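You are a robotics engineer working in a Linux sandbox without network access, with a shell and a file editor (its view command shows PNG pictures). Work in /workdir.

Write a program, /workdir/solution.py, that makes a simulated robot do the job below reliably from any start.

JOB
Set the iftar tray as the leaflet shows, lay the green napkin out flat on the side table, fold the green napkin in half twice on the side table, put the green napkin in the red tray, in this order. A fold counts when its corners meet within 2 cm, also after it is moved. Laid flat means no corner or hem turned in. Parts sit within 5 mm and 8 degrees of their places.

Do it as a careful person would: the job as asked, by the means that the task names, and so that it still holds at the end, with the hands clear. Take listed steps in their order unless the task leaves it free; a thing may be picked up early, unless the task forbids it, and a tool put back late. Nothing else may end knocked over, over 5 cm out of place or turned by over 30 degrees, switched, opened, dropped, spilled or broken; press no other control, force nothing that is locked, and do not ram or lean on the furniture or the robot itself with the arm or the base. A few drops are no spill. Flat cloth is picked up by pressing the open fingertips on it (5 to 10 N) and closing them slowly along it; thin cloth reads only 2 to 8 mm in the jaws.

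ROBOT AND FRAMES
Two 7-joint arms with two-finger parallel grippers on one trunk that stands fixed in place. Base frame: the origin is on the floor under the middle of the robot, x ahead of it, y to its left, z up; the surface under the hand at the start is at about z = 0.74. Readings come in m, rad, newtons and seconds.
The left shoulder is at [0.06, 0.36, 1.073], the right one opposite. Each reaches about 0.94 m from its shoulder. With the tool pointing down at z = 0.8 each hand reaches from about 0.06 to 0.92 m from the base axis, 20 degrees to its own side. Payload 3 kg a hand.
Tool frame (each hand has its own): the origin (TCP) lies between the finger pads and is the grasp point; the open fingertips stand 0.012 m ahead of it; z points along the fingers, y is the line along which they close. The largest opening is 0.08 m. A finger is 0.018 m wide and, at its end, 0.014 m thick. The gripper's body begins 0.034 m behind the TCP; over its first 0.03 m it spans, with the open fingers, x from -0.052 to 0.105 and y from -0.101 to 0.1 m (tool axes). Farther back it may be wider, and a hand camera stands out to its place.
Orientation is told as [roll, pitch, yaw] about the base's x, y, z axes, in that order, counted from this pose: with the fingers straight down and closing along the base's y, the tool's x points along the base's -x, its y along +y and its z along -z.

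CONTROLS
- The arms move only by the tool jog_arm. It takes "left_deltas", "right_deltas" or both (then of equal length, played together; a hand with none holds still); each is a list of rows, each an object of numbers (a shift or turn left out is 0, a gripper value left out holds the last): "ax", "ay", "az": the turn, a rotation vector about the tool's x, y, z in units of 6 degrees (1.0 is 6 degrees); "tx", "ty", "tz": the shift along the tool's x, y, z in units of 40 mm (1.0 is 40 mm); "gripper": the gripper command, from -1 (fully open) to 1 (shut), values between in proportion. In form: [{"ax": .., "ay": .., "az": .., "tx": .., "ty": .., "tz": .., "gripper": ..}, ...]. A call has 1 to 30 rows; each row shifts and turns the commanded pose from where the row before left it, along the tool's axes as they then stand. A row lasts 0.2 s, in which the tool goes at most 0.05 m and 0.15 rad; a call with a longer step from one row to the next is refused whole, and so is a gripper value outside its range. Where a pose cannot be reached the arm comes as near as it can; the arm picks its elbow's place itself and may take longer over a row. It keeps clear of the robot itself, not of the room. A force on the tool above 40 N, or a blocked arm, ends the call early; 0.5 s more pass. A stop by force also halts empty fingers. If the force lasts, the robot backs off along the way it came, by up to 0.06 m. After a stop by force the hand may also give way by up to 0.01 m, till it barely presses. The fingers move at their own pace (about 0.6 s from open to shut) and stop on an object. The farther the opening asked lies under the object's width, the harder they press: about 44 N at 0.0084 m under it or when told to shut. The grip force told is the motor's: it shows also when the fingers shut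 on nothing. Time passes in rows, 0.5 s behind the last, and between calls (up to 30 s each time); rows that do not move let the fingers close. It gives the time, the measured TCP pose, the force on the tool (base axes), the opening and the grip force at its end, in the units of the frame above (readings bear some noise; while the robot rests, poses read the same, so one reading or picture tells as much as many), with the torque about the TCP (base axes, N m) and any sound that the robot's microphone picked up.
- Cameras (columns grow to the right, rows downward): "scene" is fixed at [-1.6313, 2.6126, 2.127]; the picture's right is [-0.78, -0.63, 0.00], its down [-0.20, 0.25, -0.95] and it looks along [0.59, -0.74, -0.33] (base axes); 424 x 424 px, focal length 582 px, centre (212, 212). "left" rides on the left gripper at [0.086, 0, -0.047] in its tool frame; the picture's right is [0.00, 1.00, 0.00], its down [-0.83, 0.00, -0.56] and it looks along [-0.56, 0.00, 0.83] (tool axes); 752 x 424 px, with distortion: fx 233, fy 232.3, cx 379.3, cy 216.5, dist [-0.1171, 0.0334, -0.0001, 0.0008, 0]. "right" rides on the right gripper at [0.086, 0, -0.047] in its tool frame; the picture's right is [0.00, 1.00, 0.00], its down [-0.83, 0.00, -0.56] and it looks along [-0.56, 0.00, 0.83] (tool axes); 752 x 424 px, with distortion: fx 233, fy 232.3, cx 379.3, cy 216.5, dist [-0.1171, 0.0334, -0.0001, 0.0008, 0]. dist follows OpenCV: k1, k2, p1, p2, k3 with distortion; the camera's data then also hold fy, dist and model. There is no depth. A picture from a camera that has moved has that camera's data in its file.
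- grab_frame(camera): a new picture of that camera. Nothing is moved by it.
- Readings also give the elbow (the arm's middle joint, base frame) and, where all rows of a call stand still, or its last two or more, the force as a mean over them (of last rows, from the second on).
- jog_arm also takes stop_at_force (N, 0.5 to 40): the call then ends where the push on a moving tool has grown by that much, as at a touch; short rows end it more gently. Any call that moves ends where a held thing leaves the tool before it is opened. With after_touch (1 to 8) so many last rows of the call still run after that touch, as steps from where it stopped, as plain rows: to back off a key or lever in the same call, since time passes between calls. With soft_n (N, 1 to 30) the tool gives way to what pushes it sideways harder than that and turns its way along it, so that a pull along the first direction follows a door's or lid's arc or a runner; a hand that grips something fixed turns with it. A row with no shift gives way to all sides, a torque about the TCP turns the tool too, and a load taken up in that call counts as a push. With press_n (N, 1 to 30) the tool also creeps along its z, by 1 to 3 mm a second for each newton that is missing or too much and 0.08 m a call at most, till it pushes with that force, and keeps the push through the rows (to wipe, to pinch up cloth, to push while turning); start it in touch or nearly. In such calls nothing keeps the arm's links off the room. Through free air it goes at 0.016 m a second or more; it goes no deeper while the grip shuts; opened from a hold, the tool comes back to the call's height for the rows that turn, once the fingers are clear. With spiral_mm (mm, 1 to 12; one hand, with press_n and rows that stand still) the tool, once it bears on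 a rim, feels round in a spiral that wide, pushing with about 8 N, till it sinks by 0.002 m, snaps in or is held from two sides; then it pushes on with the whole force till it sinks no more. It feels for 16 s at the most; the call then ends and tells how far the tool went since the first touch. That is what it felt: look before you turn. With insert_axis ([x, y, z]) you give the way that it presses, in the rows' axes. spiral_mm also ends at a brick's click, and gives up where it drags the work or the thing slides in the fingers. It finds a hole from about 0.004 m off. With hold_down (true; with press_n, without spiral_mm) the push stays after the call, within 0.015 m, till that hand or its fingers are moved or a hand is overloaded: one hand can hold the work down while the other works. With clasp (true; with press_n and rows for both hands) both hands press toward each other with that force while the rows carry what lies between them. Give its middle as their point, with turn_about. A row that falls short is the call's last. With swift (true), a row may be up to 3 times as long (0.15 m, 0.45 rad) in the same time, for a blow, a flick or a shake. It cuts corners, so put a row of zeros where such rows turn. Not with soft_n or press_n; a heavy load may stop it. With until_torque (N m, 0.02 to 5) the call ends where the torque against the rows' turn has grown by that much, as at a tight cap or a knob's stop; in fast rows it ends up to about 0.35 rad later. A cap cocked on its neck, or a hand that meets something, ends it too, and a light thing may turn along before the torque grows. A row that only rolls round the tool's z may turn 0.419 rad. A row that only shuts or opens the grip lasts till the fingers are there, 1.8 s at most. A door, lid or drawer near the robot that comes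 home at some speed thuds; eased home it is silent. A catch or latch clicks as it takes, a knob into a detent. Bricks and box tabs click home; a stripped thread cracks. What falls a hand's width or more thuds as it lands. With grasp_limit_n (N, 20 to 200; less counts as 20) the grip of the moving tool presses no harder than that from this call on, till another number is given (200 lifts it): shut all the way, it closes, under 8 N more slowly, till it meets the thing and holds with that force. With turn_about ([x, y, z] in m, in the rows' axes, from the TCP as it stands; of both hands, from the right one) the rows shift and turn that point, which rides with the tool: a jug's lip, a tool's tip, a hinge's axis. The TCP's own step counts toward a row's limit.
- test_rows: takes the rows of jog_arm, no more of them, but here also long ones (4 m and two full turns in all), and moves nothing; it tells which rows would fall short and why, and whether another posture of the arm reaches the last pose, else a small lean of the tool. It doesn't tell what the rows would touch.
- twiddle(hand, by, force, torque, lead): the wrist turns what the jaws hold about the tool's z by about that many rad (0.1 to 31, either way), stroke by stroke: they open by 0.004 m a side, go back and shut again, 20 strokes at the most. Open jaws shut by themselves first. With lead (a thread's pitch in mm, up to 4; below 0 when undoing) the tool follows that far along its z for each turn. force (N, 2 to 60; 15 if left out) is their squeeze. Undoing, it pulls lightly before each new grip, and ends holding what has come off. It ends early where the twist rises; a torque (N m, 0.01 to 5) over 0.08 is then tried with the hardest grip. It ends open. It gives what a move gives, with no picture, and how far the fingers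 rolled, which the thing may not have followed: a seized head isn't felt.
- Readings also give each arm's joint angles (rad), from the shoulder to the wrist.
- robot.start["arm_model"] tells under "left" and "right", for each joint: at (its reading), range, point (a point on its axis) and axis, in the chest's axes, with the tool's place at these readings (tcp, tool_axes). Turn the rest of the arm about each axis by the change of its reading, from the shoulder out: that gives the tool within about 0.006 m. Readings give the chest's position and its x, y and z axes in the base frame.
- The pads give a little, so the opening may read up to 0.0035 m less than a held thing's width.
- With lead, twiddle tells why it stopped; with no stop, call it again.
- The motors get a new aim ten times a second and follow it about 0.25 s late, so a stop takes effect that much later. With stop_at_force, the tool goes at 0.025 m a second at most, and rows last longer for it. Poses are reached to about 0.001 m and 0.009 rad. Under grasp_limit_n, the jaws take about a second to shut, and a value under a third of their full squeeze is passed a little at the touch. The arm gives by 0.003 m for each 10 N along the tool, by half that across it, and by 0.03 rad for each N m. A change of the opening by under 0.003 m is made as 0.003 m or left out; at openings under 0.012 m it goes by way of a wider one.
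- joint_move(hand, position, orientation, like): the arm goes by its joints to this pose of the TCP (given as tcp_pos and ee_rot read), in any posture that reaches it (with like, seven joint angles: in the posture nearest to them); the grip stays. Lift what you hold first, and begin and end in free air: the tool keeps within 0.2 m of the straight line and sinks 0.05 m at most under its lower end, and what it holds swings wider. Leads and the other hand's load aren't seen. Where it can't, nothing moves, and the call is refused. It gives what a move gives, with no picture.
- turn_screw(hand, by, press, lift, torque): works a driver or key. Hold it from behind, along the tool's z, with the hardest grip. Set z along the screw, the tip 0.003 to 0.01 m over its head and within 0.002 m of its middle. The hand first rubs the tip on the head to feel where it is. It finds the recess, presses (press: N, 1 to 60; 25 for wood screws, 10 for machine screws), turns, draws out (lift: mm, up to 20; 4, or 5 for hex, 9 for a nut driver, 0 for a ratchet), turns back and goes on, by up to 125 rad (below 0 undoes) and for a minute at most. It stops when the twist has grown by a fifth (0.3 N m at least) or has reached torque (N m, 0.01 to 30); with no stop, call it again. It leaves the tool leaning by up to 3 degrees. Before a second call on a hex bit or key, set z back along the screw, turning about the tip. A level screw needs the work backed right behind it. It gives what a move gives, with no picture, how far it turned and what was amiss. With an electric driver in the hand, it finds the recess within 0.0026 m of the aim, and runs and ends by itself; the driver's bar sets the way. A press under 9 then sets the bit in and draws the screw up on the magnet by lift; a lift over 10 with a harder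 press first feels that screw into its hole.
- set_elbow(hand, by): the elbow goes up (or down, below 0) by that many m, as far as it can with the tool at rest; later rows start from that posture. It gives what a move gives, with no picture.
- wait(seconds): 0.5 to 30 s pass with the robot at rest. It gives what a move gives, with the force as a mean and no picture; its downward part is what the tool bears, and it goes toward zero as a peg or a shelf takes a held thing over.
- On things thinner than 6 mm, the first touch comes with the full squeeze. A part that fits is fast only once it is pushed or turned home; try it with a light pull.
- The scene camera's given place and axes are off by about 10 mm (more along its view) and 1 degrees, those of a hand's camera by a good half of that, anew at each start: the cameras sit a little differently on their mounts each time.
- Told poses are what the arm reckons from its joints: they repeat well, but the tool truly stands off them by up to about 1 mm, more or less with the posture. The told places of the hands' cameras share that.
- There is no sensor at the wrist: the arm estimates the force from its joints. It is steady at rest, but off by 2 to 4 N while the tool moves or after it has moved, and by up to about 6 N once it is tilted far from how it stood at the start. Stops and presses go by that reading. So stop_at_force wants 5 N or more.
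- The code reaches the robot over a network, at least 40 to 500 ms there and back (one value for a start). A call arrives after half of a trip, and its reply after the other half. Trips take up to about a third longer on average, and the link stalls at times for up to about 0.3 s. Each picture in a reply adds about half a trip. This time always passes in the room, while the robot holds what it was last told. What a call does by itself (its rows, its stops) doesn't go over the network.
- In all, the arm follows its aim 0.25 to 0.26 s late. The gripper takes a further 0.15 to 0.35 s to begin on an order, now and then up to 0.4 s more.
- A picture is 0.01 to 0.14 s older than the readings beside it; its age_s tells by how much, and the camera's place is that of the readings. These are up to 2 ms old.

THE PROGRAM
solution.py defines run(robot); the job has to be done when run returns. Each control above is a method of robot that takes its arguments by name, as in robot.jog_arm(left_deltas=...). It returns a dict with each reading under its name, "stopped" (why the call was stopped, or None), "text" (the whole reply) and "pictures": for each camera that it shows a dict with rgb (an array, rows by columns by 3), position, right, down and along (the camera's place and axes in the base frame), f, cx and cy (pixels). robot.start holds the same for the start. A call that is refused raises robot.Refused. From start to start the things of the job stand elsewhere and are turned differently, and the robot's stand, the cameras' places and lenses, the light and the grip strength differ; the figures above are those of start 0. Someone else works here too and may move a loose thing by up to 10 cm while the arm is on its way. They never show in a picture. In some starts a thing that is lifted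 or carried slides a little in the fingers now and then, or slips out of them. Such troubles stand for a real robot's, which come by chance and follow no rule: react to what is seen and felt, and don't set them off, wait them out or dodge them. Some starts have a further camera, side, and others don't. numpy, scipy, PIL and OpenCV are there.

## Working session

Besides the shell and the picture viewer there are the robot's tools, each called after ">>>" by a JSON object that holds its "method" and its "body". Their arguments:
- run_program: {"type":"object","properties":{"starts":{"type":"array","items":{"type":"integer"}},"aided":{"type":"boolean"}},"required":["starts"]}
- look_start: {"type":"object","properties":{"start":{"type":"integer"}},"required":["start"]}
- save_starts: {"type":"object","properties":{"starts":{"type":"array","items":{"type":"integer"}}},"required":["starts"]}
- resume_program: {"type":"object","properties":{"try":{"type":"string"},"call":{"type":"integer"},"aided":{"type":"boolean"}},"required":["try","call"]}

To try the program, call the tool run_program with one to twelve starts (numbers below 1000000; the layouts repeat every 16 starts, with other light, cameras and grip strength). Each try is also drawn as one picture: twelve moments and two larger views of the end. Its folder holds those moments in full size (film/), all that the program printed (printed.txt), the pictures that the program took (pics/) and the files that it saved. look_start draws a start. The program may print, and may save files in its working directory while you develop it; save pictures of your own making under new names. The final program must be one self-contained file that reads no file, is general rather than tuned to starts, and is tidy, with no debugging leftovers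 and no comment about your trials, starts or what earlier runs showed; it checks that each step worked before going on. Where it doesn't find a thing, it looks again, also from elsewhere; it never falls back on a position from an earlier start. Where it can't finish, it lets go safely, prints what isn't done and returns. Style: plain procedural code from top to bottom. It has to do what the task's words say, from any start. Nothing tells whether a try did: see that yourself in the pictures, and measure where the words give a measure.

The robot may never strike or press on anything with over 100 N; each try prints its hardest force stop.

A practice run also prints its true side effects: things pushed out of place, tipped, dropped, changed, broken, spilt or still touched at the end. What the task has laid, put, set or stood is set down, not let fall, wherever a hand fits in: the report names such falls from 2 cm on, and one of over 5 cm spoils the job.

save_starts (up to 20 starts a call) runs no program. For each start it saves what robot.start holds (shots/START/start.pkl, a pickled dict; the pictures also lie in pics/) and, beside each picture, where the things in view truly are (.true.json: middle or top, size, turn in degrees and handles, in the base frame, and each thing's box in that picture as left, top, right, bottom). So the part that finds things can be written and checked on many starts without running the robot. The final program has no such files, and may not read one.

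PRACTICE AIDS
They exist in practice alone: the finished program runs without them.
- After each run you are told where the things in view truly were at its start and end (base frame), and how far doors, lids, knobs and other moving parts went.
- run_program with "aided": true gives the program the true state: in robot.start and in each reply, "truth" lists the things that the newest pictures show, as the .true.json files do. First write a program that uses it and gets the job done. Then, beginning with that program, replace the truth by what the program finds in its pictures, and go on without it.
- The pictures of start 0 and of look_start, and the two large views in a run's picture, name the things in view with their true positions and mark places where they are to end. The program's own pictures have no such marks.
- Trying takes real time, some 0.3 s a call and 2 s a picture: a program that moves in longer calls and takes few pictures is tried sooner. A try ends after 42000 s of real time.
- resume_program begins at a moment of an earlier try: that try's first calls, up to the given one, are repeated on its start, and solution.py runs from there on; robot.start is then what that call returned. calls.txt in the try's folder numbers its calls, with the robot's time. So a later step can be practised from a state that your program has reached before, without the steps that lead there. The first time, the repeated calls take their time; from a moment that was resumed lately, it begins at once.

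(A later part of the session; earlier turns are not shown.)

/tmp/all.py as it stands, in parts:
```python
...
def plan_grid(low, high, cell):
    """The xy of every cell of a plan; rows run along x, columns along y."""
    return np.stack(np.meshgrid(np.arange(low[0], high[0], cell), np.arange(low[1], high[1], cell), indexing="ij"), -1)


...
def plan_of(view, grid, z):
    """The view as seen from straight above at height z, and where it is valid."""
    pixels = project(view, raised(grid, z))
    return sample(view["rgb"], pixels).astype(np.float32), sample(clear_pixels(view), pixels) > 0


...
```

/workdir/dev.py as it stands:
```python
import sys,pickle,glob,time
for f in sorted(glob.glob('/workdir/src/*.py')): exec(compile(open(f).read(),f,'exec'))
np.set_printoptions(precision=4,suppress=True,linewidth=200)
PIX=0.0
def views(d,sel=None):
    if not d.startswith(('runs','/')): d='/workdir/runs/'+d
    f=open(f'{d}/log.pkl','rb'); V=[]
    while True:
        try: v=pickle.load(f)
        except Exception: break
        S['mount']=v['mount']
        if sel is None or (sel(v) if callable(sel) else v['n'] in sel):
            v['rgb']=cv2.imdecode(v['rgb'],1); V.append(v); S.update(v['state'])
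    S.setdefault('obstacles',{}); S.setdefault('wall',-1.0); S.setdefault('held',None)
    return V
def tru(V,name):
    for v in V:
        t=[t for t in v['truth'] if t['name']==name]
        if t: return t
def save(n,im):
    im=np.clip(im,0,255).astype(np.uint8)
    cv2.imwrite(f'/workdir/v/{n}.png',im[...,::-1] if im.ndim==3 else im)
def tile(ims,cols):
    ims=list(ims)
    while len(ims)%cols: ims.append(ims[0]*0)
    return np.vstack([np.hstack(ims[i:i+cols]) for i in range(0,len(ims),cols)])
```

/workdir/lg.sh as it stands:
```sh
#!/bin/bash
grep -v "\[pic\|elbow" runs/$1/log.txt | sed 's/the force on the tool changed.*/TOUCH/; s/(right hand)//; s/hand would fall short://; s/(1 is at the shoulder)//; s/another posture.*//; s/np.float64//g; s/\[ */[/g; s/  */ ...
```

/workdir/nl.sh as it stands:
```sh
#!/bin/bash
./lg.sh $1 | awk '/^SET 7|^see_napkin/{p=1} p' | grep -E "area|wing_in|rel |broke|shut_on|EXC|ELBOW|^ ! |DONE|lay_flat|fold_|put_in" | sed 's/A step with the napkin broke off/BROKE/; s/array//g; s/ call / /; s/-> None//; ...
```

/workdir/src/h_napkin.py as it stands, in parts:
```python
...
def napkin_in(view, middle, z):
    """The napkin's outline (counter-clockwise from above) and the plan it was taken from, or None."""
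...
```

```bash
cd /workdir && for s in 56 58 60 62 68; do echo == $s; ./nl.sh 086_start$s; done
```

```text
== 56
 area 0.278 1 [0.535 0.002 11.014] [211. 167.] [56. 50. 12. 28.] blunt 99 flat 0 folded 0 TRUE open 0.29 top 0.789 dist [46, 70, 89, 131, 170, 188]
shut_on_cloth 328 t 547.7: left -> True
wing_in 369 t 604.4: (2.17, ([0.0293, -0.058 , -0.2888]), ([0.5174, 0.8329, -0.1961]))
 rel [[5, 37, -269], [19, 1, 10], [25, -51, -289], [-6, -29, -419]]
shut_on_cloth 376 t 619.7: right -> True
lay_flat 383 t 639.0: 
 area 0.991 1 [0.503 0.185 2.904] [305. 303.] [14. 3. 9. 5.] blunt 25 flat 1 folded 0 TRUE open 1.0 top 0.746 dist [302, 302, 305, 305, 426, 432]
fold_once 404 t 690.9:  
fold_again 417 t 716.2: 
 area 0.246 1 [0.512 0.095 -0.481] [154. 154.] [9. 4. 6. 11.] blunt 23 flat 0 folded 1 TRUE open 0.27 top 0.757 dist [2, 3, 5, 9, 10, 10]
shut_on_cloth 437 t 755.0: left -> True
put_in_tray 445 t 773.3:  
 area 0.239 1 [0.593 -0.215 -62.663] [150. 149.] [3. 2. 4. 5.] blunt 13 flat 0 folded 1 TRUE open 0.27 top 0.764 dist [2, 7, 11, 12, 13, 14]
DONE {'lay the napkin out flat', 'put the napkin in the tray', 'set the tray as the leaflet shows', 'fold the napkin in half twice'}
== 58
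 area 0.300 1 [0.509 0.238 51.34 ] [193. 191.] [25. 36. 40. 35.] blunt 52 flat 0 folded 0 TRUE open 0.32 top 0.786 dist [57, 77, 84, 129, 196, 206]
shut_on_cloth 372 t 585.6: left -> True
wing_in 413 t 635.9: (1.50, ([-0.065 , 0.0429, -0.2619]), ([0.953 , 0.2215, -0.2068]))
 rel [[-52, -33, -285], [-17, -2, 16], [-13, 26, -254], [26, -62, -405]]
shut_on_cloth 421 t 658.7: right -> True
lay_flat 428 t 677.3: 
 area 0.707 1 [0.423 0.342 79.487] [321. 240.] [17. 39. 6. 21.] blunt 30 flat 0 folded 0 TRUE open 0.71 top 0.761 dist [136, 214, 281, 284, 307, 389]
shut_on_cloth 467 t 746.8: left -> True
wing_in 508 t 796.4: (1.42, ([0.024 , -0.0704, -0.2464]), ([-0.9676, 0.2179, -0.1277]))
 rel [[21, 14, -309], [-13, 29, -20], [-36, -49, -223], [23, 41, -394]]
shut_on_cloth 515 t 812.9: right -> True
 ELBOW NO 515 18 [2.58 -1.18 -1.52 2.13 1.41 0.39 -2.61] ['spread', 'g', 'lay_flat', 'follow']
BROKE: a pose is out of reach.
 ! 525 test_rows left row 1, 2, 3, 4, 5, 6 (row 1: the arm would meet the robot's body; short by 0.004 m and 0.0 rad; 
trail_down broke off: a pose is out of reach.
 area 0.344 1 [0.5 0.38 11.514] [304. 153.] [51. 66. 4. 49.] blunt 26 flat 0 folded 0 TRUE open 0.36 top 0.783 dist [135, 158, 160, 186, 191, 322]
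shut_on_cloth 561 t 897.0: left -> True
wing_in 602 t 947.9: (1.90, ([0.0031, 0.0743, -0.2806]), ([0.8437, -0.46 , -0.2767]))
 rel [[32, 47, -261], [-13, -30, -418], [2, 68, -281], [16, 0, 12]]
shut_on_cloth 610 t 968.8: right -> True
lay_flat 617 t 986.5: 
 area 0.978 1 [0.464 0.36 90. ] [305. 300.] [4. 8. 4. 15.] blunt 24 flat 1 folded 0 TRUE open 0.98 top 0.747 dist [300, 300, 301, 303, 420, 430]
fold_once 638 t 1035.6:  
fold_again 651 t 1058.8: 
 area 0.247 1 [0.456 0.21 90. ] [155. 152.] [5. 10. 4. 6.] blunt 22 flat 0 folded 1 TRUE open 0.27 top 0.761 dist [4, 10, 15, 15, 18, 19]
shut_on_cloth 670 t 1092.6: left -> True
put_in_tray 678 t 1109.3:  
 area 0.241 1 [0.366 -0.037 -3.604] [152. 150.] [7. 2. 3. 7.] blunt 13 flat 0 folded 1 TRUE open 0.26 top 0.763 dist [2, 12, 13, 15, 17, 19]
DONE {'fold the napkin in half twice', 'put the napkin in the tray', 'set the tray as the leaflet shows', 'lay the napkin out flat'}
== 60
 area 0.356 1 [0.46 0.161 50.38 ] [237. 190.] [6. 30. 63. 60.] blunt 61 flat 0 folded 0 TRUE open 0.38 top 0.795 dist [70, 128, 175, 190, 198, 260]
shut_on_cloth 271 t 384.1: left -> True
wing_in 312 t 430.0: (3.02, ([0.0209, -0.0937, -0.269 ]), ([-0.6228, 0.6954, -0.3585]))
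 rel [[-4, 0, 15], [-17, 31, -285], [54, 51, -412], [23, -93, -264]]
 ELBOW NO 314 5 [-1.02 1.27 1.69 2.24 -0.35 0.6 -1.05] ['g', 'take_side_corner', 'move', 'follow']
BROKE: a pose is out of reach.
 area 0.438 1 [0.564 0.311 6.499] [389. 142.] [38. 65. 34. 52.] blunt 39 flat 0 folded 0 TRUE open 0.45 top 0.767 dist [106, 145, 165, 235, 271, 397]
shut_on_cloth 361 t 520.8: left -> True
wing_in 403 t 569.1: (1.75, ([0.0302, 0.0621, -0.2661]), ([-0.8958, -0.3839, -0.2239]))
 rel [[7, -20, -425], [12, -69, -302], [21, -13, 0], [23, 61, -269]]
shut_on_cloth 410 t 584.4: right -> True
lay_flat 417 t 601.0: 
 area 0.908 1 [0.538 0.304 -85.156] [305. 299.] [19. 6. 18. 26.] blunt 14 flat 0 folded 0 TRUE open 0.9 top 0.761 dist [269, 274, 305, 305, 401, 412]
shut_on_cloth 456 t 662.0: left -> True
wing_in 498 t 710.5: (2.08, ([0.0439, -0.0519, -0.2708]), ([0.1796, 0.9776, -0.1093]))
 rel [[41, -54, -271], [1, 0, 22], [-2, 53, -262], [-13, -26, -408]]
shut_on_cloth 505 t 725.8: right -> True
lay_flat 512 t 742.4: 
 area 0.991 1 [0.523 0.315 -89.272] [303. 303.] [5. 6. 8. 13.] blunt 26 flat 1 folded 0 TRUE open 0.99 top 0.747 dist [301, 304, 305, 306, 429, 430]
fold_once 531 t 785.8:  
fold_again 545 t 809.7: 
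 area 0.250 1 [0.47 0.168 0.434] [159. 153.] [8. 5. 5. 14.] blunt 31 flat 0 folded 1 TRUE open 0.27 top 0.758 dist [4, 5, 7, 15, 17, 20]
shut_on_cloth 564 t 841.6: left -> True
put_in_tray 572 t 857.6:  
 area 0.257 1 [0.358 -0.078 84.382] [157. 153.] [5. 4. 3. 13.] blunt 27 flat 0 folded 1 TRUE open 0.26 top 0.76 dist [2, 3, 5, 11, 15, 16]
DONE {'set the tray as the leaflet shows', 'lay the napkin out flat', 'put the napkin in the tray', 'fold the napkin in half twice'}
== 62
 area 0.359 1 [0.492 0.082 67.671] [260. 180.] [28. 31. 64. 50.] blunt 65 flat 0 folded 0 TRUE open 0.37 top 0.794 dist [76, 128, 145, 189, 198, 256]
shut_on_cloth 351 t 488.4: left -> True
wing_in 392 t 532.0: (2.14, ([-0.0603, -0.0185, -0.2712]), ([0.8294, -0.529 , -0.1795]))
 rel [[-10, 0, 12], [-27, 78, -281], [20, 36, -419], [-61, -14, -266]]
shut_on_cloth 399 t 544.3: right -> True
lay_flat 406 t 562.6: 
 area 0.457 1 [0.437 0.213 -60.668] [408. 173.] [33. 10. 124. 90.] blunt 41 flat 0 folded 0 TRUE open 0.49 top 0.763 dist [107, 155, 220, 282, 290, 434]
shut_on_cloth 445 t 627.2: left -> True
wing_in 486 t 672.0: (1.88, ([-0.0203, -0.0573, -0.271 ]), ([0.8486, 0.38 , -0.3682]))
 rel [[-7, 0, 12], [-4, 63, -283], [6, 25, -420], [-21, -60, -270]]
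shut_on_cloth 493 t 683.6: right -> True
lay_flat 500 t 702.2: 
 area 0.424 1 [0.435 0.2 -64.093] [395. 161.] [41. 26. 90. 72.] blunt 120 flat 0 folded 0 TRUE open 0.44 top 0.764 dist [127, 146, 193, 246, 260, 391]
shut_on_cloth 539 t 765.5: left -> True
wing_in 581 t 811.6: (2.21, ([-0.0455, 0.0857, -0.277 ]), ([0.6792, -0.6895, -0.2515]))
 rel [[-5, 0, 15], [-24, -28, -280], [-35, -14, -422], [-36, 89, -273]]
shut_on_cloth 589 t 831.6: right -> False
wing_in 627 t 861.9: (2.89, ([-0.0415, 0.0859, -0.2785]), ([0.5412, -0.8025, -0.251 ]))
 rel [[-6, 0, 15], [-21, -27, -281], [-32, -16, -423], [-45, 85, -274]]
shut_on_cloth 635 t 881.2: right -> True
lay_flat 642 t 899.0: 
 area 0.858 1 [0.526 0.282 86.906] [299. 297.] [16. 34. 3. 23.] blunt 19 flat 0 folded 0 TRUE open 0.88 top 0.758 dist [262, 278, 307, 307, 389, 425]
EXC Enough() [('main', 2130), ('_go', 2135), ('see_to_napkin', 1967), ('spread', 2125), ('limit', 2124)]
== 68
 area 0.307 1 [0.401 0.02 61.557] [217. 189.] [39. 36. 66. 41.] blunt 47 flat 0 folded 0 TRUE open 0.31 top 0.793 dist [58, 70, 83, 136, 192, 205]
BROKE: the pinch took no cloth.
 area 0.292 1 [0.406 0.032 -27.031] [191. 189.] [44. 42. 30. 30.] blunt 40 flat 0 folded 0 TRUE open 0.31 top 0.789 dist [52, 69, 76, 139, 193, 207]
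shut_on_cloth 350 t 454.0: left -> True
wing_in 392 t 495.7: (2.04, ([0.0324, -0.069 , -0.2735]), ([0.4733, 0.8661, -0.161 ]))
 rel [[-8, 44, -264], [4, -1, 18], [33, -67, -271], [-12, -17, -414]]
shut_on_cloth 399 t 508.3: right -> True
lay_flat 406 t 524.8: 
 area 0.987 1 [0.578 0.172 -88.668] [303. 302.] [4. 7. 2. 6.] blunt 12 flat 1 folded 0 TRUE open 0.99 top 0.747 dist [303, 304, 304, 305, 427, 432]
fold_once 425 t 563.0:  
fold_again 438 t 583.6: 
 area 0.249 1 [0.509 0.102 0.744] [156. 153.] [6. 4. 3. 7.] blunt 13 flat 0 folded 1 TRUE open 0.27 top 0.758 dist [2, 7, 8, 8, 9, 10]
shut_on_cloth 456 t 610.2: left -> True
put_in_tray 464 t 624.9:  
 area 0.241 1 [0.367 -0.208 -5.484] [153. 151.] [7. 3. 3. 7.] blunt 17 flat 0 folded 1 TRUE open 0.26 top 0.76 dist [1, 6, 7, 10, 11, 12]
DONE {'set the tray as the leaflet shows', 'put the napkin in the tray', 'fold the napkin in half twice', 'lay the napkin out flat'}
```

```bash
cd /workdir && ./lg.sh 086_start62 | awk '/^SET 7/{p=1} p' | grep -A3 -E "^(take_side_corner|lay_flat|see_napkin)" | grep -v "^--\|area\|joints" | cut -c1-150 | head -40; python3 - <<'EOF'
from dev import *
ims=[]
for s,ks in ((62,(1,2,3)),(60,(2,)),(53,(3,)),(48,(3,))):
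    V=views(f'086_start{s}',lambda v:'see_napkin' in v['tag']); W=[]
    for v in V:
        t=tru([v],'green napkin'); n=t and napkin_in(v,np.array(t[0]['centre'][:2]),.742)
        if n and n['whole']: W.append((v,t[0]))
    for k in ks:
        v,t=W[k]; c=np.array(t['centre'][:2]); im,_=plan_of(v,c+plan_grid([-.24,-.24],[.2399,.2399],.001),.742); ims.append(im[::-1,::-1]*1.15)
save('a',tile(ims,3))
EOF
```

```text
see_napkin call 318 t 431.0: [0.5425 0.2314] -> {..}
pinch call 329 t 455.7: {..} -> None
take_side_corner call 399 t 544.3: -> None
 napkin [[0.499, 0.17, 1.373], [0.459, 0.189, 1.074], [0.456, 0.211, 0.942], [0.526, 0.111, 1.097]] 0.1 1.373
lay_flat call 406 t 562.6: -> None
 napkin [[0.407, 0.444, 0.752], [0.483, 0.172, 0.741], [0.566, 0.04, 0.741], [0.378, 0.155, 0.757]] 0.49 0.763
see_napkin call 412 t 571.2: [0.5425 0.2814] -> {..}
pinch call 423 t 594.9: {..} -> None
take_side_corner call 493 t 683.6: -> None
 napkin [[0.498, 0.174, 1.373], [0.441, 0.176, 1.073], [0.471, 0.197, 0.941], [0.542, 0.143, 1.089]] 0.09 1.373
lay_flat call 500 t 702.2: -> None
 napkin [[0.41, 0.393, 0.741], [0.513, 0.169, 0.742], [0.552, 0.028, 0.743], [0.391, 0.134, 0.758]] 0.44 0.764
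see_napkin call 506 t 711.1: [0.5425 0.2814] -> {..}
pinch call 517 t 734.8: {..} -> None
take_side_corner call 635 t 881.2: -> None
 napkin [[0.506, 0.178, 1.375], [0.53, 0.196, 1.081], [0.539, 0.185, 0.937], [0.517, 0.087, 1.087]] 0.09 1.375
lay_flat call 642 t 899.0: -> None
 napkin [[0.389, 0.438, 0.741], [0.667, 0.425, 0.743], [0.669, 0.118, 0.741], [0.367, 0.176, 0.741]] 0.88 0.758
see_napkin call 648 t 908.0: [0.5425 0.2814] -> {..}
EXC Enough() [('main', 2130), ('_go', 2135), ('see_to_napkin', 1967), ('spread', 2125), ('limit', 2124)]
```

View /workdir/v/a.png

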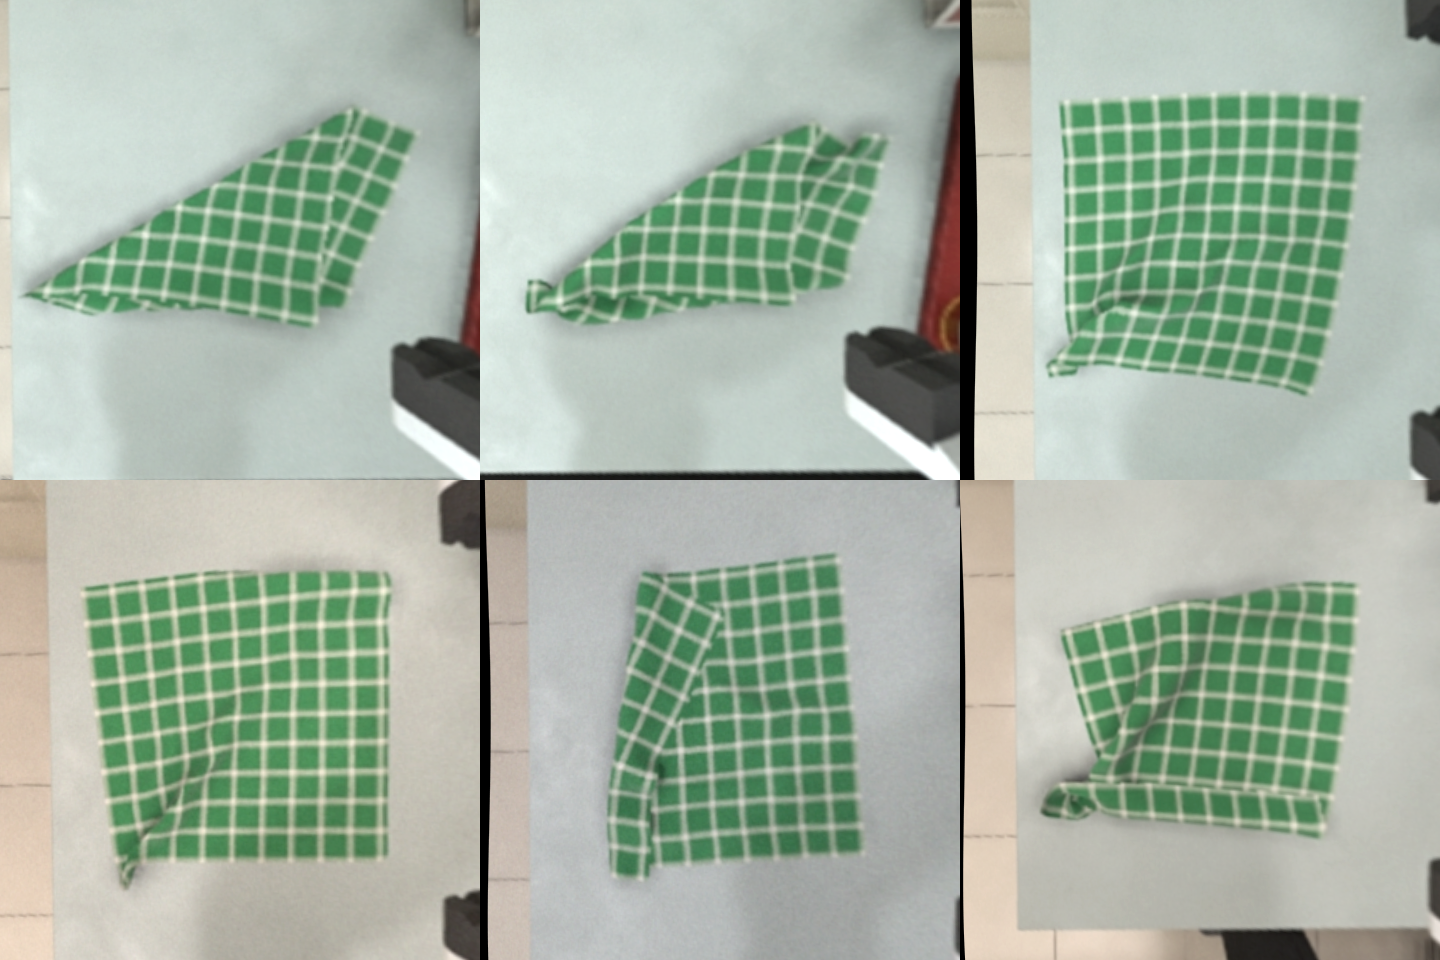

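```bash
cd /workdir; ls; wc -l src/*.py
```

```text
__pycache__
ba.py
build.sh
crop.py
dev.py
ed.py
exp
fake.py
kin.py
lg.sh
mont.py
naps.py
nl.sh
pics
runs
sheet.py
shots
solution.py
src
start0
t10.py
t11.py
t12.py
t13.py
t14.py
t15.py
t16.py
t2.py
t20.py
t21.py
t22.py
t23.py
t24.py
t25.py
t26.py
t27.py
t3.py
t4.py
t5.py
t6.py
t7.py
t8.py
t9.py
tab.py
v
z2.py
zoom.py
  216 src/a_motion.py
   91 src/b_camera.py
  124 src/c_tray.py
  263 src/d_room.py
  298 src/e_parts.py
  376 src/f_setting.py
  117 src/h_napkin.py
  120 src/i_air.py
  366 src/j_cloth.py
   16 src/k_run.py
 1987 total
```

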